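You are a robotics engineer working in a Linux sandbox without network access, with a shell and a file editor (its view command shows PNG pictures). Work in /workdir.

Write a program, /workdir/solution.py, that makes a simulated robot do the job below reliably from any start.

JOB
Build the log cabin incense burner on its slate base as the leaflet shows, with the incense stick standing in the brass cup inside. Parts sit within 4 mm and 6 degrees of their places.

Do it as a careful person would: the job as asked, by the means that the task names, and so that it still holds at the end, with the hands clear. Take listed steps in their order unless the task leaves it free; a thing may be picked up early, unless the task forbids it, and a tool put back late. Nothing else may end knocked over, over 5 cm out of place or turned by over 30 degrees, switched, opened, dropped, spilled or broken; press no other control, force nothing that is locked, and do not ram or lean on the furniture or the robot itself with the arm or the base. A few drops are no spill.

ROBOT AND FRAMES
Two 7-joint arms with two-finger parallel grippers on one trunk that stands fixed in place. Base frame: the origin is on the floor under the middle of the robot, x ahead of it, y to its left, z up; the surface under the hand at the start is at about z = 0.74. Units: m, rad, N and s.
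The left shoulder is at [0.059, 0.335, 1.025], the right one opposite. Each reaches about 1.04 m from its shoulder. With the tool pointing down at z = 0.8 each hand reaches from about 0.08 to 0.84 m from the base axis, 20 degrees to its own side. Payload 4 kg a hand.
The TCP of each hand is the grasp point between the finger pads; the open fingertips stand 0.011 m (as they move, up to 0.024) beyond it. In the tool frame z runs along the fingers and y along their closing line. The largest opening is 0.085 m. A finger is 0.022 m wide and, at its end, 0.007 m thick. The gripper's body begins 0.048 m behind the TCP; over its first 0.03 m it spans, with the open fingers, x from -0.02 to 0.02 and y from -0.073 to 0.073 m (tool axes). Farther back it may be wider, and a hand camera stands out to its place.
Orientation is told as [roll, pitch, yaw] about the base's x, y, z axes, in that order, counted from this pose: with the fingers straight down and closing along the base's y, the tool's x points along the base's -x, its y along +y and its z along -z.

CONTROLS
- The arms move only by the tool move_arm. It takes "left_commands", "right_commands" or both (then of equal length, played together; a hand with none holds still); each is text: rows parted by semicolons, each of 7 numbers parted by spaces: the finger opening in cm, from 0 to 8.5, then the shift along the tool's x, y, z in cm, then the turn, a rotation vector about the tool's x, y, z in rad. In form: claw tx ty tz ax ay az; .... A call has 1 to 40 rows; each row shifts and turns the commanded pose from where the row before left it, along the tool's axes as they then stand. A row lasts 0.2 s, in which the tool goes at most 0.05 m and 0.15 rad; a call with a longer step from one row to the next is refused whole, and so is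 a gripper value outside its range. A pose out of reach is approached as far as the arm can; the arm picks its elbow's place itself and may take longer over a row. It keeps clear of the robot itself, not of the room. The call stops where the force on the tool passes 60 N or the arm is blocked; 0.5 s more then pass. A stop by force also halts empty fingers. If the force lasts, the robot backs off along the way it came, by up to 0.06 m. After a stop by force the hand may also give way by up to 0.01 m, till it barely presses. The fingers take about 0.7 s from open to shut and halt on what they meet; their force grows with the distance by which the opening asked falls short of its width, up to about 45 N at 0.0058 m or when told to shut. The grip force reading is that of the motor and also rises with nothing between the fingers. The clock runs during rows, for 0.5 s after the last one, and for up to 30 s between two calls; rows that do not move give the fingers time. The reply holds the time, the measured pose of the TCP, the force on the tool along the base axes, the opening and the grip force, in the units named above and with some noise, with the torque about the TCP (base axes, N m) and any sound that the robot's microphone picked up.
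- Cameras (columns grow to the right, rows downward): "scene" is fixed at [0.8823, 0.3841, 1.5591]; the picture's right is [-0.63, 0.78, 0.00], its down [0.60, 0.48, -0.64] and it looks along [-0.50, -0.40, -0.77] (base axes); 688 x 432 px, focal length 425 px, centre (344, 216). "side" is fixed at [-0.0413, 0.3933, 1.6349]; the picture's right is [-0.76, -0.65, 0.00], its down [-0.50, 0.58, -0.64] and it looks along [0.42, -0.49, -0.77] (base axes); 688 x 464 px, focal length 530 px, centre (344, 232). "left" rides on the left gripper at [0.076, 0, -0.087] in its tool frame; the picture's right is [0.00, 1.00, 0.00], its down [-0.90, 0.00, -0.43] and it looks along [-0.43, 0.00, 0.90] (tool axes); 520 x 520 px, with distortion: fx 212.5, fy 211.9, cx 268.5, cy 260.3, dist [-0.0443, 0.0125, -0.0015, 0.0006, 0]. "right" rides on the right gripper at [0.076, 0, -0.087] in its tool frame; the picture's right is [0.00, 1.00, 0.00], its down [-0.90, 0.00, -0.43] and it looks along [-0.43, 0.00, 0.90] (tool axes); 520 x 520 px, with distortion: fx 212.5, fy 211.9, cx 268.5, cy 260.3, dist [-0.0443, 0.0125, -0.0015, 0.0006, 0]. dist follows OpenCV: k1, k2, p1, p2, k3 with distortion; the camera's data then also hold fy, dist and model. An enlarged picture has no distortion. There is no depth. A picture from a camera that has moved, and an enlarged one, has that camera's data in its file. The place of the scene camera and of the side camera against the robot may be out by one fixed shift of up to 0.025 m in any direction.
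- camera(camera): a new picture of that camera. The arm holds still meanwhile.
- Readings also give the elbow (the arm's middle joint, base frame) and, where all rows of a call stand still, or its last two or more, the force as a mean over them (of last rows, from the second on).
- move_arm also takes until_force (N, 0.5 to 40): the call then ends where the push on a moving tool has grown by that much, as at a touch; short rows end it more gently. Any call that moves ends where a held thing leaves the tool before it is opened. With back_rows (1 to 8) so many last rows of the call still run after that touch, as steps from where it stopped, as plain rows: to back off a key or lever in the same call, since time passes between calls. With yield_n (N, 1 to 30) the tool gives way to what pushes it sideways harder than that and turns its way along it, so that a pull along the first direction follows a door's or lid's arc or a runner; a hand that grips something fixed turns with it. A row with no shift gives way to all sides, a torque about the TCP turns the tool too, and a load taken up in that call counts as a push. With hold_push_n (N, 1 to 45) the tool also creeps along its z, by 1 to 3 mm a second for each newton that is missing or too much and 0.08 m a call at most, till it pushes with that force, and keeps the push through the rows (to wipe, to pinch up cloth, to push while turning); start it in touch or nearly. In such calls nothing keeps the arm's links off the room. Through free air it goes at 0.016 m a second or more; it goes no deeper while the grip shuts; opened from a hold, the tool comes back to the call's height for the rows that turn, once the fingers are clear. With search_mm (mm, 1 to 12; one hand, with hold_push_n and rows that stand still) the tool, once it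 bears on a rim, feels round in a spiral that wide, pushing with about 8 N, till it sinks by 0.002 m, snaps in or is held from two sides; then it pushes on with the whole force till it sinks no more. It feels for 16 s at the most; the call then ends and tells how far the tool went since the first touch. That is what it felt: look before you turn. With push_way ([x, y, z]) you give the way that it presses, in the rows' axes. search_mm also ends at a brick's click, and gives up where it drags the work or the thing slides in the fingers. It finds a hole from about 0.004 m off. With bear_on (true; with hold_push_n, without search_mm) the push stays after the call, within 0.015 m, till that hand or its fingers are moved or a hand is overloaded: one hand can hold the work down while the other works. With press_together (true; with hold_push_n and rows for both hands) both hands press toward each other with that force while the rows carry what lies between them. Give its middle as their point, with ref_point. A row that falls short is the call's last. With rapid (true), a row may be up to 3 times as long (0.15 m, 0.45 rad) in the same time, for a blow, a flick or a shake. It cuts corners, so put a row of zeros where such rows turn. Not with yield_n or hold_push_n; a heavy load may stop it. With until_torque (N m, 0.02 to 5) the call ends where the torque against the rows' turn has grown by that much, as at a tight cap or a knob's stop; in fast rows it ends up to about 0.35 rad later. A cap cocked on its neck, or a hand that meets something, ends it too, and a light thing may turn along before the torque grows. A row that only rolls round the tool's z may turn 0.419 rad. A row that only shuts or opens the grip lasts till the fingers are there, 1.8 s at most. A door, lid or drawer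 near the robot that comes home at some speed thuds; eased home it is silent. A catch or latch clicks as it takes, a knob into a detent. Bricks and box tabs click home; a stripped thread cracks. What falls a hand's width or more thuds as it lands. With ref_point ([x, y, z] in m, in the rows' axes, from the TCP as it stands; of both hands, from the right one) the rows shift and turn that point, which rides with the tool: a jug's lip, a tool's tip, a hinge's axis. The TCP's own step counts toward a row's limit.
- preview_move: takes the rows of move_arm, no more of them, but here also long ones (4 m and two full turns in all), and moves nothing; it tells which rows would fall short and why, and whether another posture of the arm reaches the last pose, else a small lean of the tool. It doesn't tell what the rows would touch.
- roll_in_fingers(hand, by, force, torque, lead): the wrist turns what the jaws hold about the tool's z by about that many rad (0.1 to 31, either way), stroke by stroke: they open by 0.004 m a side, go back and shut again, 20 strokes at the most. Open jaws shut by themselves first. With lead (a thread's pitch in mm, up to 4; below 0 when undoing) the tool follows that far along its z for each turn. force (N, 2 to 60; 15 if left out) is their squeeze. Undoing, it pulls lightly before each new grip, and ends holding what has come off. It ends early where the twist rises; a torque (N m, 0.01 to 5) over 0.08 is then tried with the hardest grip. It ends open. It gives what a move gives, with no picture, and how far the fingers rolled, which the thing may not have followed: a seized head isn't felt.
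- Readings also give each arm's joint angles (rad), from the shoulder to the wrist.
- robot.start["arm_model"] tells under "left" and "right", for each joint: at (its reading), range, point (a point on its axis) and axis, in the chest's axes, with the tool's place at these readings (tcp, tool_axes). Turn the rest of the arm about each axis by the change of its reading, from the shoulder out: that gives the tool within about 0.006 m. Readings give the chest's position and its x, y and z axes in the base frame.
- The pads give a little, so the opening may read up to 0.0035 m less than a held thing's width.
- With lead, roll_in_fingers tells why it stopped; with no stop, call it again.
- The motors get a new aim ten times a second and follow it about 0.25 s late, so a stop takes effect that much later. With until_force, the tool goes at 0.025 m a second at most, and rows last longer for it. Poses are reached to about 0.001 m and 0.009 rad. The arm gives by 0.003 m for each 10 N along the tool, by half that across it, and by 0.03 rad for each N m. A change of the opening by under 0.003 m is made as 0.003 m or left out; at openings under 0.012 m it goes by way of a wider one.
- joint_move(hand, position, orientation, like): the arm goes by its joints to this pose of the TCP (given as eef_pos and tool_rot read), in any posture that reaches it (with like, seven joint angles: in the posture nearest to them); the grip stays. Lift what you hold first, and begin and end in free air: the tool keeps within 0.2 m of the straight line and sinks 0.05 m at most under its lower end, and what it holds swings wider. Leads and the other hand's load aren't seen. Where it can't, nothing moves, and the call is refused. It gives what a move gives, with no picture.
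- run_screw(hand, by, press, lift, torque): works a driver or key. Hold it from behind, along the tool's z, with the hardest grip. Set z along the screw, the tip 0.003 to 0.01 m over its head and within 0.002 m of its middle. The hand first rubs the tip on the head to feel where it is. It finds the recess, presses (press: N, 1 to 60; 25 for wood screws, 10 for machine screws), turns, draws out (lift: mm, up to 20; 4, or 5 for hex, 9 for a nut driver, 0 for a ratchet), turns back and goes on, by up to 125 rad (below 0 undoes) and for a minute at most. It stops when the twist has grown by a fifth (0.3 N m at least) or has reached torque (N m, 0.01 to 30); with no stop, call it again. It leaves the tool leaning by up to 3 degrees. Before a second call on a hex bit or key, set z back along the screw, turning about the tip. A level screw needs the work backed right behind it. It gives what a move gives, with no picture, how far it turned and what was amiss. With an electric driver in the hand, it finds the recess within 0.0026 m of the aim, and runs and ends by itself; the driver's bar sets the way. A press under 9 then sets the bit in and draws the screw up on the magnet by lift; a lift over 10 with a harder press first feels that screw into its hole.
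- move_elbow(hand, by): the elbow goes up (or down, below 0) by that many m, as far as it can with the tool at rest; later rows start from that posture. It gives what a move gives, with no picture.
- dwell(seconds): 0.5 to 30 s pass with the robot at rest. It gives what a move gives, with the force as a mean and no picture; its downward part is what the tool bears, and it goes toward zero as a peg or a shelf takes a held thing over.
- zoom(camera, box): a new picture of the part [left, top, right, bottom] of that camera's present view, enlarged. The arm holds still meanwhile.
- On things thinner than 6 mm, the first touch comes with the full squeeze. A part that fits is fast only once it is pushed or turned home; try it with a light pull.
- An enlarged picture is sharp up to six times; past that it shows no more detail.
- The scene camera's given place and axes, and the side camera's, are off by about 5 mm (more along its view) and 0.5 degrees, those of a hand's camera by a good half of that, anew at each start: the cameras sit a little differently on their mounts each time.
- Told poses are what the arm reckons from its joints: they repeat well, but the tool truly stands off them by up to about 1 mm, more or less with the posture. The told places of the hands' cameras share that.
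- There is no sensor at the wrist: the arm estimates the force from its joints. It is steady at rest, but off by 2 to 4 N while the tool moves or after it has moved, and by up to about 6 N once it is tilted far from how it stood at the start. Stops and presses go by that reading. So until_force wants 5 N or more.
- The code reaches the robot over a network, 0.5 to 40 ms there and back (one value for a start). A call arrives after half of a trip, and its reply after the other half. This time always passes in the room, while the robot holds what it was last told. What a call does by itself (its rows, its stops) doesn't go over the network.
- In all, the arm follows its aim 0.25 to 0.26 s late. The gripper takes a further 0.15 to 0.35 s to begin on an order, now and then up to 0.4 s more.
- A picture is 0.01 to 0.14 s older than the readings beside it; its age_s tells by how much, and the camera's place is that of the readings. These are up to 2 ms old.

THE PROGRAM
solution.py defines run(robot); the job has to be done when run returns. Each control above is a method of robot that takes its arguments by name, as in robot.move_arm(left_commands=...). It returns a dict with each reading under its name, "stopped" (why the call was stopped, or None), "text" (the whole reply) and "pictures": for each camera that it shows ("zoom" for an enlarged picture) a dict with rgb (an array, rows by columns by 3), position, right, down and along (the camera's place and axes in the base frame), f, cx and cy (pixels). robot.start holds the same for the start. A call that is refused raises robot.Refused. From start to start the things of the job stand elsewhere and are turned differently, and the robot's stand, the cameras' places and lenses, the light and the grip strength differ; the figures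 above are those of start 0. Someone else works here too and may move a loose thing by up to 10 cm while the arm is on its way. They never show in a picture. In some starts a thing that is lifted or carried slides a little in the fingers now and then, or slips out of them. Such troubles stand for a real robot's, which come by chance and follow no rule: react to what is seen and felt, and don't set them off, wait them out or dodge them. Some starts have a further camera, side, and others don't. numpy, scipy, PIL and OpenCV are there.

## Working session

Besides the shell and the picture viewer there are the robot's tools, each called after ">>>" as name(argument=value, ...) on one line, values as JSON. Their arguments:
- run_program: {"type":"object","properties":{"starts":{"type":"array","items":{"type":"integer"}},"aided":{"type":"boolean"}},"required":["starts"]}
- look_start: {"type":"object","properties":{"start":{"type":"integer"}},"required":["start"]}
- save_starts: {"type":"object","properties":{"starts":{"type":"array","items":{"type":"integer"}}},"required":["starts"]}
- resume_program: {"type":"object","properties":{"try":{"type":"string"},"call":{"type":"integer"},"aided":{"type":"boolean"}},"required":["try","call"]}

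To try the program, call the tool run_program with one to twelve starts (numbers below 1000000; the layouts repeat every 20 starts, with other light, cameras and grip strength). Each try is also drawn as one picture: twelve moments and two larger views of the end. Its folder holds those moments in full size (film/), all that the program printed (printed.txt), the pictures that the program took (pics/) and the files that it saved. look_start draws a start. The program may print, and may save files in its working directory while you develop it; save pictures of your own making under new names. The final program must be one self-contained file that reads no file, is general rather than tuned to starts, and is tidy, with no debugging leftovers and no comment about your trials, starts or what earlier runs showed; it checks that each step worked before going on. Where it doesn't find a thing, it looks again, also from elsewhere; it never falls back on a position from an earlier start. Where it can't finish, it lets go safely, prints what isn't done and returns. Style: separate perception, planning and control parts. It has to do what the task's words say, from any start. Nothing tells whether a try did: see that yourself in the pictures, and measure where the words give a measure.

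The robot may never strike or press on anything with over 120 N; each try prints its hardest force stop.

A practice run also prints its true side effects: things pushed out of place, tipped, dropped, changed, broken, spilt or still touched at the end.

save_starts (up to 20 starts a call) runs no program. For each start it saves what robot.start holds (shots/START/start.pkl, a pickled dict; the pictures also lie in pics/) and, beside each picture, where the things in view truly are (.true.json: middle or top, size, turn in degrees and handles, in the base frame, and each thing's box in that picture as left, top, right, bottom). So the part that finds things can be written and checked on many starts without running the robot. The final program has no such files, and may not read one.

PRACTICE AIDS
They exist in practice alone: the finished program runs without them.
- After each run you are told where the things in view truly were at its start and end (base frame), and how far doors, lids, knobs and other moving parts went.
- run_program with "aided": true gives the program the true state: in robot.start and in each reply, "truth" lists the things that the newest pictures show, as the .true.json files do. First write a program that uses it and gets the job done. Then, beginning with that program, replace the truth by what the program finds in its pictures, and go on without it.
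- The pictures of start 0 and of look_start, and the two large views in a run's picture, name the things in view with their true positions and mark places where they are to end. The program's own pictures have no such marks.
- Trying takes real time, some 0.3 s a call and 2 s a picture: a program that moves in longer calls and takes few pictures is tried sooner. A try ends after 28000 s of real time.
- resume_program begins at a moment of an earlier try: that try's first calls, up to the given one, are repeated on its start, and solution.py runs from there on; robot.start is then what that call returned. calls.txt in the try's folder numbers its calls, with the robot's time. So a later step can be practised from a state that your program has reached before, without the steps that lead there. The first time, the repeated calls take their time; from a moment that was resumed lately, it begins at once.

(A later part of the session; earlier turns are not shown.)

```bash
cd /workdir && ls && wc -l src/*.py
```

```text
all.txt
body.py
build.sh
close0.pkl
close1.pkl
col.pkl
col2.pkl
dev.py
devlib.py
devtail.py
dims.pkl
lay.py
m1.png
m2.png
meas.py
measstate.pkl
mock.py
mock_events.py
mockrun
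mont.py
pics
runs
shots
show.py
solution.py
src
src_v1
start0
sub.py
t1.py
t10.py
t11.py
t12.py
t13.py
t14.py
t15.py
t2.py
t3.py
t4.py
t5.py
t6.py
t7.py
t8.py
t9.py
v.py
x_survey.py
x_trace.py
   12 src/00_head.py
    3 src/05_materials.py
  158 src/10_geometry.py
  150 src/20_kit.py
  119 src/30_pictures.py
  147 src/40_fit.py
  155 src/50_search.py
  113 src/52_strays.py
   77 src/60_reach.py
   90 src/62_scene.py
   95 src/64_grips.py
  127 src/66_plan.py
   40 src/68_paths.py
  150 src/70_control.py
  184 src/75_lookout.py
  199 src/80_job.py
 1819 total
```

```bash
cd /workdir && cat src/00_head.py src/05_materials.py src/10_geometry.py src/20_kit.py
```

```text
"""Builds the log cabin incense burner on its slate base."""

import collections
import functools
import itertools

import cv2
import numpy as np
from scipy import ndimage
from scipy.spatial import ConvexHull
from scipy.spatial.transform import Rotation

TABLE, WOOD, SLATE, GREEN, RED, OLIVE, STONE, BRASS, BLACK = range(9)


# ---------------------------------------------------------------------------
# Geometry: poses and solids made of convex pieces
# ---------------------------------------------------------------------------

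MM = 0.001
UP = np.array([0.0, 0.0, 1.0])


def pose(position=(0, 0, 0), rotation=None):
    T = np.eye(4)
    T[:3, 3] = position
    if rotation is not None:
        T[:3, :3] = rotation
    return T


def turn(vector):
    return Rotation.from_rotvec(np.asarray(vector, float)).as_matrix()


def turn_vector(rotation):
    return Rotation.from_matrix(rotation).as_rotvec()


def about(axis, degrees):
    """A pure turn about the x, y or z axis."""
    return pose(rotation=turn(np.eye(3)["xyz".index(axis)] * np.radians(degrees)))


def inverse(T):
    return pose(-T[:3, :3].T @ T[:3, 3], T[:3, :3].T)


def apply(T, points):
    return np.asarray(points) @ T[:3, :3].T + T[:3, 3]


def shifted(T, shift):
    return pose(T[:3, 3] + shift, T[:3, :3])


def nudged(T, step):
    """T shifted by step[:3] and turned about its own origin by step[3:]."""
    return pose(T[:3, 3] + step[:3], turn(step[3:]) @ T[:3, :3])


def between(A, B, share):
    change = turn_vector(B[:3, :3] @ A[:3, :3].T)
    return nudged(A, share * np.r_[B[:3, 3] - A[:3, 3], change])


def distance(A, B):
    return float(np.linalg.norm(A[:3, 3] - B[:3, 3]))


def angle(A, B):
    return float(np.arccos(np.clip((np.sum(A[:3, :3] * B[:3, :3]) - 1) / 2, -1, 1)))


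def wrap(a):
    return (a + np.pi) % (2 * np.pi) - np.pi


def unit(v):
    return v / np.maximum(np.linalg.norm(v, axis=-1, keepdims=True), 1e-12)


class Convex:
    """The convex hull of some points (given in mm), with its faces and true edges."""

    def __init__(self, points, material):
        self.points = np.asarray(points, float) * MM
        self.material = material
        hull = ConvexHull(self.points)
        _, first = np.unique(np.round(hull.equations, 5) + 0.0, axis=0, return_index=True)
        self.planes = hull.equations[first]
        self.triangles = hull.simplices
        ends, faces = [], []
        for i, corners in enumerate(hull.simplices):
            for k, j in enumerate(hull.neighbors[i]):
                normals = hull.equations[[i, j], :3]
                if i < j and normals[0] @ normals[1] < 0.9998:
                    ends.append(np.delete(corners, k))
                    faces.append(normals)
        self.edge_ends = np.array(ends)
        self.edge_faces = np.array(faces)


class Solid:
    """A rigid thing: the union of convex pieces."""

    def __init__(self, pieces):
        self.pieces = pieces
        self.points = np.vstack([p.points for p in pieces])
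        self.low, self.high = self.points.min(0), self.points.max(0)
        self.middle = (self.low + self.high) / 2
        self.radius = np.linalg.norm(self.points - self.middle, axis=1).max()
        self.edges = np.vstack([p.points[p.edge_ends] for p in pieces])
        self.edge_faces = np.vstack([p.edge_faces for p in pieces])
        self.materials = np.array([p.material for p in pieces])
        most = max(len(p.planes) for p in pieces)
        self.planes = np.array([np.resize(p.planes, (most, 4)) for p in pieces])

    def cast(self, origin, rays):
        """Depth, face normal and material where rays from one origin first meet the solid."""
        depth = np.full(len(rays), np.inf)
        normal = np.zeros((len(rays), 3))
        material = np.full(len(rays), TABLE)
        bounds = (np.array([self.low, self.high]) - origin)[:, None] / np.where(rays == 0, 1e-9, rays)
        near = bounds.max(0).min(1) > np.maximum(bounds.min(0).max(1), 0)
        if not near.any():
            return depth, normal, material
        height = self.planes[..., :3] @ origin + self.planes[..., 3]
        slope = np.tensordot(rays[near], self.planes[..., :3], (1, 2))
        slope[np.abs(slope) < 1e-9] = 1e-9
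        reach = -height / slope
        entries = np.where(slope < 0, reach, -np.inf)
        enter = entries.max(2)
        leave = np.where(slope > 0, reach, np.inf).min(2)
        enter[(enter > leave) | (enter < 0)] = np.inf
        rows, piece = np.arange(len(enter)), enter.argmin(1)
        depth[near] = enter[rows, piece]
        normal[near] = self.planes[piece, entries[rows, piece].argmax(1), :3]
        material[near] = np.where(np.isfinite(depth[near]), self.materials[piece], TABLE)
        return depth, normal, material

    def clearance(self, points):
        """A lower bound of each point's distance from the solid; below zero inside it."""
        height = np.tensordot(points, self.planes[..., :3], (1, 2)) + self.planes[..., 3]
        return height.max(2).min(1)

    def skin(self, spacing):
        """Points that cover the surface about evenly."""
        points = []
        for piece in self.pieces:
            for a, b, c in piece.points[piece.triangles]:
                n = int(max(np.linalg.norm([b - a, c - a, c - b], axis=1)) / spacing) + 1
                i, j = np.triu_indices(n + 1)
                points.append(a + np.outer((j - i) / n, b - a) + np.outer(i / n, c - a))
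        points = np.vstack(points)
        points = points[self.clearance(points) > -0.5 * MM]
        _, first = np.unique(np.round(points / spacing), axis=0, return_index=True)
        return np.vstack([points[first], self.points[ConvexHull(self.points).vertices]])


def cast_all(bodies, origin, rays):
    """Casts rays at (solid, pose) pairs; also tells which of them each ray met (-1: none)."""
    depth = np.full(len(rays), np.inf)
    normal = np.zeros((len(rays), 3))
    material = np.full(len(rays), TABLE)
    which = np.full(len(rays), -1)
    for k, (solid, T) in enumerate(bodies):
        R = T[:3, :3]
        d, n, m = solid.cast((origin - T[:3, 3]) @ R, rays @ R)
        nearer = d < depth
        depth[nearer], material[nearer], which[nearer] = d[nearer], m[nearer], k
        normal[nearer] = n[nearer] @ R.T
    return depth, normal, material, which


# ---------------------------------------------------------------------------
# The kit and the hand: shapes in mm
# ---------------------------------------------------------------------------

TABLE_TOP = 0.74
SLATE_TOP = 16.0
COURSE = 13.0
SHORT_WALL, LONG_WALL = 70.0, 50.0


def box(xs, ys, zs):
    return list(itertools.product(xs, ys, zs))


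def both(half):
    return -half, half


def ring(radius, z, sides=20):
    return [(radius * np.cos(a), radius * np.sin(a), z) for a in np.arange(sides) * 2 * np.pi / sides]


def log_pieces(half_length, notch_at, middle=(0, 0, 0), floor=-13.0):
    """A log with a rounded square section and a chamfered notch above and below at each end."""
    def section(x, half_height=13.0, scale=1.0):
        a = np.arange(24) * np.pi / 12
        z = np.clip(13 * np.sign(np.sin(a)) * np.abs(np.sin(a)) ** 0.81, max(floor, -half_height), half_height)
        y = 13 * np.sign(np.round(np.cos(a), 6)) * np.maximum(1 - np.abs(z / 13) ** 2.47, 0) ** 0.405
        return np.c_[np.full(24, x), y * scale, z * scale] + middle

    inner, outer = notch_at - 13.6, notch_at + 13.6
    hulls = [[section(x, 6.9) for x in both(half_length - 1)],
             [section(x, 9.5) for x in both(inner)] + [section(x) for x in both(inner - 2.6)]]
    for s in (-1, 1):
        hulls.append([section(s * outer, 9.5), section(s * (outer + 2.6)),
                      section(s * (half_length - 0.8)), section(s * half_length, scale=0.94)])
    return [Convex(np.vstack(h), WOOD) for h in hulls]


def base_pieces():
    pieces = [Convex(box(both(115), (-112, 84.6), (0, 14.8)) + box(both(114.3), (-111.3, 83.9), (SLATE_TOP,)), SLATE),
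              Convex(ring(15, 15) + ring(19.1, 19.2), BRASS),
              Convex(ring(10.8, 15) + ring(10.8, 26.8), BRASS),
              Convex(box(both(29.9), (-102.9, -96.7), (15, 19.4)) + box(both(28.4), (-101.4, -98.2), (20.9,)), STONE)]
    for s in (-1, 1):
        pieces += log_pieces(97, SHORT_WALL, (0, s * LONG_WALL, SLATE_TOP), floor=-1.0)
        pieces.append(Convex(box((s * 23.2, s * 29.9), (-98, -64.7), (15, 19.4))
                             + box((s * 24.7, s * 28.4), (-98, -66.2), (20.9,)), STONE))
    return pieces


def gable_pieces():
    y = both(13)
    pieces = [Convex(box(both(74), y, (6.5, 15)) + box(both(5.5), y, (63,)), WOOD),
              Convex(box(both(36.3), y, (2, 8)) + box(both(34.3), y, (0,)), WOOD)]
    for s in (-1, 1):
        pieces.append(Convex(box((s * 63.8, s * 74), y, (2, 8)) + box((s * 65.8, s * 74), y, (0,)), WOOD))
    return pieces


def roof_pieces():
    pieces = [Convex(box(both(105), both(7.3), (60, 73.8)), GREEN),
              Convex(box(both(16), both(16), (58.6, 78)) + box(both(16), both(16), (59,)), STONE),
              Convex(box(both(7), both(7), (77, 89.8)) + box(both(5.5), both(5.5), (92,)), BRASS)]
    for s in (-1, 1):
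        pieces.append(Convex(box(both(105), (s * 86,), (0, 6.1)) + box(both(105), (0,), (59, 66.2)), GREEN))
        pieces.append(Convex(box(both(16), (s * 16,), (52, 60)) + box(both(16), (s * 4,), (60,)), STONE))
    return pieces


def chimney_pieces():
    walls = [box(both(16), (s * 7.6, s * 16), (0, 34)) for s in (-1, 1)]
    walls += [box((s * 7.6, s * 16), both(16), (0, 34)) for s in (-1, 1)]
    return [Convex(w, STONE) for w in walls] + [Convex(box(both(7.6), both(7.6), (0.2, 33.8)), BLACK)]


def doorway_pieces():
    return [Convex(box(both(22), both(15), (0.3, 15.4)), WOOD), Convex(box(both(18.9), (6.8, 14.9), (14, 56)), RED)]


def stick_pieces():
    return [Convex(ring(6.3, 0) + ring(7, 0.8) + ring(7, 29.2) + ring(6.3, 30), OLIVE)]


def leaflet_pieces():
    return [Convex(box(both(210), both(96), (0,)) + box(both(210), both(1), (265,)), STONE)]


class Kind:
    """A kind of thing: its shape, how many there are, the turns that leave it looking the same, and
    the ways in which it can rest on the table (upright first, then toppled by these turns)."""

    def __init__(self, name, pieces, count=1, folds=1, flips=False, toppled=()):
        self.name, self.count, self.folds = name, count, folds
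        self.solid = Solid(pieces)
        self.shape = [(self.solid, np.eye(4))]
        self.skin = self.solid.skin(0.015 if self.solid.radius > 0.2 else 0.006)
        self.hull = Solid([Convex(self.solid.points[ConvexHull(self.solid.points).vertices] / MM, TABLE)])
        turns = [np.eye(4), *(about(*way) for way in toppled)]
        self.rests = [shifted(T, -apply(T, self.hull.points)[:, 2].min() * UP) for T in turns]
        self.symmetries = [about("z", 360 * k / folds) for k in range(folds)]
        if flips:
            over = pose(self.solid.middle) @ about("x", 180) @ pose(-self.solid.middle)
            self.symmetries += [S @ over for S in self.symmetries]

    def mismatch(self, A, B):
        """How far any point of the thing has to move to get from one pose to the other."""
        points = apply(B, self.hull.points)
        return min(np.linalg.norm(apply(A @ S, self.hull.points) - points, axis=1).max() for S in self.symmetries)


BASE = Kind("slate base", base_pieces())
STICK = Kind("incense stick", stick_pieces(), folds=20, flips=True, toppled=[("x", 90)])
SHORT_LOG = Kind("short log", log_pieces(77, LONG_WALL), count=4, folds=2, flips=True, toppled=[("x", 90)])
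LONG_LOG = Kind("long log", log_pieces(97, SHORT_WALL), count=4, folds=2, flips=True, toppled=[("x", 90)])
DOORWAY = Kind("doorway", doorway_pieces(), toppled=[("x", -90), ("x", 118), ("y", 90), ("y", -90)])
GABLE = Kind("gable", gable_pieces(), count=2, folds=2, toppled=[("x", 90), ("y", 145)])
ROOF = Kind("roof", roof_pieces(), folds=2, toppled=[("x", 133)])
CHIMNEY = Kind("chimney", chimney_pieces(), folds=4, flips=True, toppled=[("x", 90)])
LEAFLET = Kind("leaflet", leaflet_pieces(), folds=2)
PARTS = (ROOF, GABLE, LONG_LOG, SHORT_LOG, DOORWAY, CHIMNEY, STICK)
LOGS = (SHORT_LOG, LONG_LOG)


def fingertip(gap):
    """How far the fingertips stand beyond the TCP at this opening: they swing on a link."""
    return 0.024 - 0.05715 + np.sqrt(0.05715 ** 2 - max(gap / 2 - 0.005, 0) ** 2)


@functools.lru_cache(maxsize=None)
def hand_solid(gap_mm, with_camera=True):
    """The gripper and the wrist in the tool frame."""
    h, t = gap_mm / 2, fingertip(gap_mm * MM) / MM
    hulls = [box(both(21), both(32), (-47,)) + box(both(21), both(40), (-62,)) + ring(40, -80, 8) + ring(42, -140, 8),
             ring(48, -140, 8) + ring(48, -350, 8)]
    for s in (-1, 1):
        def across(*ys):
            return [s * y for y in ys]
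        hulls += [box(both(11), across(h, h + 7), (t,)) + box(both(11), across(h + 10), (t - 6,))
                  + box(both(11), across(h, h + 12), (t - 38,)),
                  box(both(13), across(h + 2, h + 14), (t - 36,)) + box(both(14), across(h + 1, h + 14), (t - 50,))
                  + box(both(14), across(h + 32), (t - 44, t - 58)),
                  box(both(19), across(h + 1, h + 14), (t - 48,)) + box(both(19), across(6, 20), (-82,)),
                  box(both(14), across(h + 22, h + 34), (t - 52,)) + box(both(14), across(36, h / 2 + 52), (-70,))]
    if with_camera:
        hulls += [box((58, 104), both(20), (-122, -72)) + box((35,), both(20), (-135, -110)),
                  box((40, 90), both(48), (-185, -148))]
    return Solid([Convex(points, BLACK) for points in hulls])
```

```bash
cd /workdir && cat src/30_pictures.py src/40_fit.py src/50_search.py
```

```text
# ---------------------------------------------------------------------------
# Perception: pictures and colours
# ---------------------------------------------------------------------------

# Colours as log ratios to the table's own. For each material: its range of lightness, then
# red minus green (dark end, light end, spread) and blue minus green (the same).
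COLOURS = np.array([
    [-0.80, 0.35, 0.035, -0.015, 0.014, -0.045, 0.02, 0.017],
    [-1.70, -0.30, 0.51, 0.28, 0.055, -0.43, -0.11, 0.105],
    [-1.20, -0.20, -0.10, -0.08, 0.022, 0.16, 0.15, 0.026],
    [-1.70, -0.35, -0.54, -0.40, 0.070, -0.33, -0.07, 0.065],
    [-1.80, -0.35, 1.13, 0.62, 0.125, -0.20, 0.10, 0.075],
    [-1.90, -0.35, 0.10, 0.00, 0.035, -0.52, -0.36, 0.080],
    [-1.05, 0.40, 0.08, -0.025, 0.022, -0.045, 0.105, 0.026],
    [-2.20, 0.20, 0.53, 0.05, 0.090, -1.80, -0.62, 0.230],
    [-3.50, -1.25, 0.03, 0.00, 0.080, -0.02, 0.03, 0.100]], np.float32)
DARK_LEVEL = 6.0


def material_odds(rgb, white):
    """The probability of each material (first axis) for an array of colours."""
    level = (rgb / white).max(-1, keepdims=True)
    rgb = np.where(rgb > 244, np.maximum(rgb, white * level), rgb)
    logs = np.log((rgb + DARK_LEVEL) / (white + DARK_LEVEL)).astype(np.float32)
    light, red, blue = logs.mean(-1), logs[..., 0] - logs[..., 1], logs[..., 2] - logs[..., 1]
    grain = (1.2 / (rgb.mean(-1) + DARK_LEVEL)).astype(np.float32) ** 2
    odds = []
    for dark, bright, red0, red1, red_spread, blue0, blue1, blue_spread in COLOURS:
        inside = np.clip(light, dark, bright)
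        share = (inside - dark) / (bright - dark)
        red_var, blue_var = red_spread ** 2 + grain, blue_spread ** 2 + grain
        misfit = ((red - red0 - share * (red1 - red0)) ** 2 / red_var
                  + (blue - blue0 - share * (blue1 - blue0)) ** 2 / blue_var + ((light - inside) / 0.15) ** 2)
        odds.append((1 + misfit / 8) ** -5 / np.sqrt(red_var * blue_var) / (bright - dark))
    odds = np.array(odds)
    return odds / (odds.sum(0) + 0.05)


def camera_pose(data):
    u, _, vt = np.linalg.svd(np.c_[data["right"], data["down"], data["along"]])
    return pose(data["position"], u @ vt)


class Eye:
    """What is known of one hand's camera: its mount, the mount's error and the table's colour."""

    def __init__(self, data, tool):
        self.lens = data
        self.mount = inverse(tool) @ camera_pose(data)
        self.error = np.zeros(6)
        self.white = np.full(3, 200.0)

    def correction(self):
        return nudged(np.eye(4), self.error)


class Picture:
    """An undistorted picture from a hand's camera."""

    def __init__(self, data, eye, gap):
        self.rgb = np.asarray(data["rgb"], np.float32)
        self.eye = eye
        self.told = camera_pose(data)
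        self.f = data["f"]
        self.centre = np.array([data["cx"], data["cy"]])
        self.tool = self.told @ inverse(eye.mount)
        self.hand = (hand_solid(round(gap / MM), False), self.tool)

    @property
    def camera(self):
        return self.told @ self.eye.correction()

    def project(self, points):
        local = apply(inverse(self.camera), points)
        return local[..., :2] / np.maximum(local[..., 2:], 1e-3) * self.f + self.centre

    def rays(self, pixels):
        flat = (pixels - self.centre) / self.f
        return unit(np.c_[flat, np.ones(len(flat))]) @ self.camera[:3, :3].T

    def holds(self, pixels, margin=3):
        return ((pixels > margin) & (pixels < np.array(self.rgb.shape[1::-1]) - margin)).all(-1)

    def sample(self, pixels, image=None):
        """Values of the picture (or of an image of its size) at a 2-d array of pixel places."""
        at = (pixels - 0.5).astype(np.float32)
        image = self.rgb if image is None else image
        return cv2.remap(image, at, None, cv2.INTER_LINEAR, borderMode=cv2.BORDER_REPLICATE)

    @functools.cache
    def clear_of_hand(self):
        """An image that is 1 where the hand's own fingers do not hide the view."""
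        mask = np.ones(self.rgb.shape[:2], np.float32)
        for piece in self.hand[0].pieces[2:]:
            corners = self.project(apply(self.tool, piece.points)).clip(-9000, 9000)
            cv2.fillConvexPoly(mask, cv2.convexHull(corners.astype(np.int32)), 0)
        body = self.project(apply(self.tool, [(0.024, 0, -0.047)]))[0, 1]
        mask[max(int(body), 0):] = 0
        return mask

    def materials(self, rgb):
        return material_odds(rgb, self.eye.white)


def table_colour(picture):
    """The table's colour from a picture of its middle, even where a channel is clipped."""
    middle = itertools.product(np.linspace(0.42, 0.7, 50), np.linspace(-0.3, 0.3, 100), [TABLE_TOP])
    pixels = picture.project(np.array(list(middle)))[None]
    colours = picture.sample(pixels)[picture.holds(pixels) & (picture.sample(pixels, picture.clear_of_hand()) > 0.5)]
    light = colours.mean(1)
    lit = colours[light > 0.8 * np.percentile(light, 80)]
    weakest = np.median(lit, 0).argmin()
    whole = lit[lit.max(1) < 250]
    if len(whole) < 0.02 * len(lit):
        return np.median(lit, 0)
    tint = np.median(whole / whole[:, weakest, None], 0)
    return tint * np.median(lit[:, weakest])


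# ---------------------------------------------------------------------------
# Perception: fitting a shape's edges to pictures
# ---------------------------------------------------------------------------

ON_TABLE = np.array([0.03, 0.03, 0.0003, 0.001, 0.001, 0.3])
MOUNT_DOUBT = np.array([0.003, 0.003, 0.005, 0.005, 0.005, 0.005])
Fit = collections.namedtuple("Fit", "pose score seen doubt")


def outline(picture, bodies, others, most):
    """Points on the edges of (solid, pose) pairs that the picture should show.

    Gives their places, pixels and normals in the picture, the materials on the two sides and how
    clear an edge to expect (1 where the material changes).
    """
    origin = picture.camera[:3, 3]
    starts, ends, owners = [], [], []
    for k, (solid, T) in enumerate(bodies):
        towards = apply(inverse(T), origin) - solid.edges.mean(1)
        front = np.einsum("efi,ei->ef", solid.edge_faces, towards) > 0
        sharp = (solid.edge_faces[:, 0] * solid.edge_faces[:, 1]).sum(1) < 0.75
        edges = apply(T, solid.edges[(front[:, 0] != front[:, 1]) | (front.all(1) & sharp)])
        starts.append(edges[:, 0])
        ends.append(edges[:, 1])
        owners.append(np.full(len(edges), k))
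    starts, ends, owners = np.vstack(starts), np.vstack(ends), np.concatenate(owners)
    lengths = np.linalg.norm(np.cross(ends - starts, unit(starts - origin)), axis=1)
    run = np.r_[0, np.cumsum(lengths)]
    pixel = distance(picture.camera, bodies[0][1]) / picture.f
    spacing = max(4 * pixel, run[-1] / (8 * most))
    along = np.arange(spacing / 2, run[-1], spacing)
    edge = np.searchsorted(run, along) - 1
    way = ends[edge] - starts[edge]
    points = starts[edge] + way * ((along - run[edge]) / lengths[edge])[:, None]
    keep = np.flatnonzero(picture.holds(picture.project(points), 6))
    keep = keep[::len(keep) // (3 * most) + 1]
    points, way, owners = points[keep], way[keep], owners[edge[keep]]
    for k, (solid, T) in enumerate(bodies):
        mine = np.flatnonzero(owners == k)
        owners[mine[solid.clearance(apply(inverse(T), points[mine])) < -0.3 * MM]] = -1
    points, way = points[owners >= 0], way[owners >= 0]
    pixels = picture.project(points)
    normals = unit(picture.project(points + MM * unit(way)) - pixels)[:, ::-1] * [-1, 1]

    scene = [*bodies, *others, picture.hand]
    offset = max(1.5, 0.5 * MM / pixel)
    rays = picture.rays(np.vstack([pixels - offset * normals, pixels + offset * normals]))
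    depth, face, material, which = (a.reshape(2, len(points), *a.shape[1:]) for a in cast_all(scene, origin, rays))
    reach = np.linalg.norm(points - origin, axis=1)
    nearest = which[depth.argmin(0), np.arange(len(points))]
    shown = ((depth.max(0) > reach - 2 * MM) & (np.abs(depth.min(0) - reach) < 10 * MM)
             & (nearest < len(bodies)) & (which != len(scene) - 1).all(0))
    step = np.minimum(depth.max(0), 9) - np.minimum(depth.min(0), 9) > 12 * MM
    crease = (face[0] * face[1]).sum(1) < 0.75
    clarity = np.select([material[0] != material[1], step, crease], [1.0, 0.4, 0.2], 0.0) * shown
    keep = clarity > 0
    return points[keep], pixels[keep], normals[keep], material[:, keep], clarity[keep]


def edges_across(picture, pixels, normals, materials, reach):
    """The four likeliest edges within reach (in pixels) of each point: offsets and weights."""
    count, half = len(pixels), 20
    stride = np.maximum(1.0, reach / (half - 4))
    steps = np.arange(-half, half + 1)
    across = (stride[:, None] * steps)[:, :, None, None] * normals[:, None, None]
    beside = np.linspace(-2.4, 2.4, 4)[:, None] * (normals[:, ::-1] * [-1, 1])[:, None, None]
    grid = pixels[:, None, None] + across + beside
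    profile = picture.sample(grid.reshape(count, -1, 2)).reshape(count, len(steps), -1, 3).mean(2)
    slope = np.linalg.norm(ndimage.gaussian_filter1d(profile, 0.9, axis=1, order=1), axis=2)
    contrast = slope / (ndimage.uniform_filter1d(profile.mean(2), 5, axis=1) + 20)

    rows = np.arange(count)
    odds = picture.materials(profile)
    first, second = odds[materials[0], rows], odds[materials[1], rows]
    window = np.array([1, 1, 1, 0, 0, 0, 0, 0, 0]) / 3
    before = ndimage.correlate1d(first - second, window, axis=1, mode="nearest")
    after = ndimage.correlate1d(second - first, window[::-1], axis=1, mode="nearest")
    alike = (materials[0] == materials[1])[:, None]
    suits = np.where(alike, 0.2 + 0.8 * ndimage.uniform_filter1d(first, 7, axis=1),
                     np.exp(2.0 * np.minimum(before + after - 1.5, 0)))
    weight = suits * contrast ** 2 / (contrast ** 2 + 0.06 ** 2) * np.sqrt(slope / (slope.max(1, keepdims=True) + 1e-6))
    weight *= (slope >= np.roll(slope, 1, 1)) & (slope > np.roll(slope, -1, 1)) & (np.abs(steps) < half - 2)

    best = np.clip(np.argsort(-weight, axis=1)[:, :4], 1, 2 * half - 1)
    left, peak, right = (slope[rows[:, None], best + k] for k in (-1, 0, 1))
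    fine = np.clip(0.5 * (left - right) / np.minimum(left - 2 * peak + right, -1e-3), -0.5, 0.5)
    return (steps[best] + fine) * stride[:, None], weight[rows[:, None], best]


def edge_evidence(picture, bodies, others, reach, most):
    """Edge points with the direction in which the picture fixes each, and candidate offsets in m."""
    points, pixels, normals, materials, clarity = outline(picture, bodies, others, most)
    if len(points) < 4:
        return None
    camera = picture.camera
    local = apply(inverse(camera), points)
    gradient = np.c_[normals, -(normals * local[:, :2]).sum(1) / local[:, 2]]
    pixel = local[:, 2] / picture.f / np.linalg.norm(gradient, axis=1)
    offsets, weights = edges_across(picture, pixels, normals, materials, reach / pixel)
    share = np.full(len(points), min(1.0, 60 / clarity.sum()))
    return dict(points=points, ways=unit(gradient) @ camera[:3, :3].T, offsets=offsets * pixel[:, None],
                weights=weights, pixel=pixel, clarity=clarity, share=share,
                camera=np.c_[-unit(gradient), -np.cross(local, unit(gradient))])


def fit_shape(pictures, shape, guess, others=(), frame=None, doubt=ON_TABLE, reaches=(10, 4, 1.5), eye=None):
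    """Moves a rigid shape, given as (solid, local pose) pairs, till its edges lie on the pictures'.

    The guess is trusted as far as `doubt` says, along and about the axes of `frame`. With `eye`, that
    camera's mount is corrected as well. `seen` counts the points on clear edges that the pictures
    should show, and the score is the share of them that were found.
    """
    frame = pose(guess[:3, 3]) if frame is None else frame
    trust = 1 / np.r_[doubt, MOUNT_DOUBT if eye else np.full(6, 1e-7)] ** 2
    state = np.r_[np.zeros(6), eye.error if eye else np.zeros(6)]
    T = guess
    for reach in np.array(reaches) * MM:
        bodies = [(solid, T @ local) for solid, local in shape]
        found = [edge_evidence(p, bodies, others, reach, 250 if reach > 5 * MM else 450) for p in pictures]
        found = [e for e in found if e]
        if not found:
            return Fit(guess, 0.0, 0.0, np.full(6, np.inf))
        e = {key: np.concatenate([f[key] for f in found]) for key in found[0]}
        ways = e["ways"] @ frame[:3, :3]
        arms = apply(inverse(frame), e["points"]) - state[:3]
        J = np.c_[ways, np.cross(arms, ways), e["camera"]]
        change = np.zeros(12)
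        for blur in reach * np.array([0.5, 0.4, 0.3, 0.22, 0.16, 0.12]):
            sigma = np.sqrt(blur ** 2 + (0.2 * MM) ** 2 + (0.4 * e["pixel"]) ** 2)
            misses = e["offsets"] - (J @ change)[:, None]
            belief = e["weights"] * np.exp(-0.5 * (misses / sigma[:, None]) ** 2)
            belief /= belief.sum(1, keepdims=True) + 0.06
            weight = e["clarity"] * e["share"] / sigma ** 2
            information = (J.T * (weight * belief.sum(1))) @ J + np.diag(trust)
            pull = J.T @ (weight * (belief * misses).sum(1)) - trust * (state + change)
            change += np.linalg.solve(information, pull)
        state += change
        T = frame @ nudged(np.eye(4), state[:6]) @ inverse(frame) @ guess
        if eye:
            eye.error = state[6:].copy()
    close = np.abs(e["offsets"] - (J @ change)[:, None]) < (0.6 * MM + e["pixel"])[:, None]
    met = np.minimum((e["weights"] * close).max(1) / 0.25, 1)
    counts = e["clarity"] ** 3
    spread = np.sqrt(np.diag(np.linalg.inv(information))[:6])
    return Fit(T, float(met @ counts / (counts.sum() + 3)), float(counts.sum()), spread)


# ---------------------------------------------------------------------------
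# Perception: searching the table
# ---------------------------------------------------------------------------

CELL = 0.004
LAYERS = np.array([4, 11, 19, 29, 40, 52, 68]) * MM
WORK_AREA = np.array([[0.1, -0.8], [1.1, 0.8]])
BARE = len(COLOURS)
Find = collections.namedtuple("Find", "kind pose score rest", defaults=[1.0, 0])


class Volume:
    """What the pictures agree on in layers over the table: which material stands where, and where it is bare."""

    def __init__(self, pictures, area):
        self.xs, self.ys = (np.arange(low, high, CELL) for low, high in area.T)
        flat = np.stack(np.meshgrid(self.xs, self.ys, indexing="ij"), -1)
        self.cells = np.zeros((BARE + 1, len(LAYERS), *flat.shape[:2]), np.float32)
        stuff, bare = self.cells[:BARE], self.cells[BARE]
        views = np.zeros_like(bare)
        for picture in pictures:
            odds = picture.materials(cv2.GaussianBlur(picture.rgb, (0, 0), 0.7))
            for k, height in enumerate(LAYERS):
                pixels = picture.project(np.dstack([flat, np.full(flat.shape[:2], TABLE_TOP + height)]))
                seen = picture.holds(pixels) * picture.sample(pixels, picture.clear_of_hand())
                shows = np.array([picture.sample(pixels, image) for image in odds]) * seen
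                bare[k] = np.maximum(bare[k], shows[TABLE])
                stuff[:, k] += shows
                views[k] += seen
        stuff *= (1 - 0.7 * bare) / np.maximum(views, 0.5)

    def table_outline(self):
        """The lowest and highest x and y of the table top."""
        top = cv2.morphologyEx((self.cells[BARE, 0] > 0.5).astype(np.uint8), cv2.MORPH_OPEN, np.ones((5, 5)))
        xs, ys = self.xs[top.sum(1) > 0.15 / CELL], self.ys[top.sum(0) > 0.1 / CELL]
        return np.array([[xs[0], ys[0]], [xs[-1], ys[-1]]]) if len(xs) and len(ys) else WORK_AREA

    def keep_to(self, table):
        """Takes all beyond the table top for empty."""
        x_off = (self.xs < table[0, 0] - 0.012) | (self.xs > table[1, 0] + 0.012)
        y_off = (self.ys < table[0, 1] - 0.012) | (self.ys > table[1, 1] + 0.012)
        off = x_off[:, None] | y_off
        self.cells[:BARE, :, off] = 0
        self.cells[BARE][:, ndimage.binary_dilation(off, iterations=3)] = 0.7

    def erase(self, find):
        """Takes the place of a thing that has been found for empty."""
        flat = np.stack(np.meshgrid(self.xs, self.ys, indexing="ij"), -1)
        near = np.linalg.norm(flat - find.pose[:2, 3], axis=2) < find.kind.solid.radius + 0.02
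        foot = np.c_[flat[near], np.full(near.sum(), TABLE_TOP + 0.01)]
        near[near] = find.kind.hull.clearance(apply(inverse(find.pose), foot)) < 0.006
        self.cells[:BARE, :, near] = 0
        self.cells[BARE][:, near] = 0.7

    def matches(self, kind, most):
        """The best poses of a thing that stands upright on the table."""
        inside, outside = probes(kind)
        pad = int(2 * kind.solid.radius / CELL) + 6
        size = self.cells.shape[2:]
        padded = functools.cache(lambda channel, layer: np.pad(self.cells[channel, layer], pad))

        def agreement(groups, heading, floor):
            product = np.ones(size, np.float32)
            for channel, points in groups:
                total = np.zeros(size, np.float32)
                cells = np.round(points[:, :2] @ turn(heading * UP)[:2, :2].T / CELL).astype(int) + pad
                for (i, j), layer in zip(cells, points[:, 2].astype(int)):
                    total += padded(channel, layer)[i:i + size[0], j:j + size[1]]
                product *= floor + total / len(points)
            return product ** (1 / len(groups))

        span = 2 * np.pi / kind.folds
        peaks = []
        for heading in np.linspace(0, span, int(span * min(kind.solid.radius, 0.15) / 0.008) + 1, endpoint=False):
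            score = agreement(inside, heading, 0.01) * agreement(outside, heading, 0.15)
            i, j = np.nonzero((score > 0.06) & (score == cv2.dilate(score, np.ones((5, 5), np.uint8))))
            peaks += zip(score[i, j], self.xs[i], self.ys[j], np.full(len(i), heading))
        chosen = []
        for score, x, y, heading in sorted(peaks, reverse=True):
            if len(chosen) == most or (chosen and score < 0.3 * chosen[0][0]):
                break
            if not any(np.hypot(x - u, y - v) < 0.018 and abs(wrap((heading - h) * 2 * np.pi / span)) < 2 / span
                       for _, u, v, h in chosen):
                chosen.append((score, x, y, heading))
        return [pose((x, y, TABLE_TOP), turn(heading * UP)) @ kind.rests[0] for _, x, y, heading in chosen]


@functools.cache
def probes(kind):
    """Points (x, y, layer) within an upright thing, by the material over them, and beside it, by side."""
    low, high = kind.solid.low[:2], kind.solid.high[:2]
    xs, ys = (np.arange(np.floor(a / CELL) - 3, b / CELL + 3) * CELL for a, b in zip(low, high))
    grid = thinned(np.array(list(itertools.product(xs, ys, range(len(LAYERS))))), 12000)
    local = apply(inverse(kind.rests[0]), np.c_[grid[:, :2], LAYERS[grid[:, 2].astype(int)]])
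    gap = kind.hull.clearance(local)
    within = np.flatnonzero((kind.solid.clearance(local) < -1.0 * MM) & (gap > -0.014))[:90]
    cover = np.array([kind.solid.cast(point + UP, -UP[None])[2][0] for point in local[within]])
    inside = [(material, grid[within[cover == material]]) for material in set(cover) if np.sum(cover == material) > 5]
    beside = grid[(gap > 4 * MM) & (gap < 9 * MM) & (grid[:, 2] < 4)]
    side = np.c_[low - beside[:, :2], beside[:, :2] - high].argmax(1)
    return inside, [(BARE, beside[side == k][:14]) for k in set(side)]


def thinned(rows, most):
    return rows[np.random.default_rng(0).permutation(len(rows))[:most]]


def best_views(pictures, kind, T, most):
    """The pictures that show most of the thing, and largest."""
    points = apply(T, thinned(kind.skin, 60))
    worth = []
    for picture in pictures:
        pixels = picture.project(points)
        share = np.mean(picture.holds(pixels) * picture.sample(pixels[None], picture.clear_of_hand())[0])
        steep = unit(picture.camera[:3, 3] - T[:3, 3])[2]
        worth.append((share > 0.25) * share ** 2 * steep * picture.f / distance(picture.camera, T))
    return [pictures[k] for k in np.argsort(worth)[::-1][:most] if worth[k] > 0.15 * max(worth)]


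def clash(a, b):
    """Whether two finds claim the same room."""
    def share(inner, outer):
        points = apply(inverse(outer.pose) @ inner.pose, thinned(inner.kind.skin, 150))
        return np.mean(outer.kind.solid.clearance(0.9 * points + 0.1 * points.mean(0)) < -0.5 * MM)
    return distance(a.pose, b.pose) < a.kind.solid.radius + b.kind.solid.radius and max(share(a, b), share(b, a)) > 0.1


def solids(finds):
    return [(find.kind.solid, find.pose) for find in finds]


def search(pictures, volume, kinds, known=()):
    """Finds all things of these kinds that stand upright on the table, besides the known ones."""
    def fitted(find, others, reaches):
        views = best_views(pictures, find.kind, find.pose, 3)
        fit = fit_shape(views, find.kind.shape, find.pose, solids(others), reaches=reaches)
        return Find(find.kind, fit.pose, fit.score)

    def wanted(kind):
        return kind.count - sum(find.kind is kind for find in [*known, *found])

    found = []
    for least in (0.75, 0.6, 0.4):
        others = [*known, *found]
        for find in others:
            volume.erase(find)
        guesses = [Find(kind, T) for kind in kinds if wanted(kind) for T in volume.matches(kind, 3 * wanted(kind) + 5)]
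        candidates = [fitted(guess, others, (14, 7, 3) if guess.kind.solid.radius > 0.12 else (8, 4, 2.5))
                      for guess in guesses if not any(clash(guess, find) for find in others)]
        for find in sorted(candidates, key=lambda find: -find.score):
            if find.score > least and wanted(find.kind) and not any(clash(find, other) for other in [*known, *found]):
                found.append(find)
    return [fitted(find, [*known, *found[:k], *found[k + 1:]], (4, 2.5)) for k, find in enumerate(found)]
```

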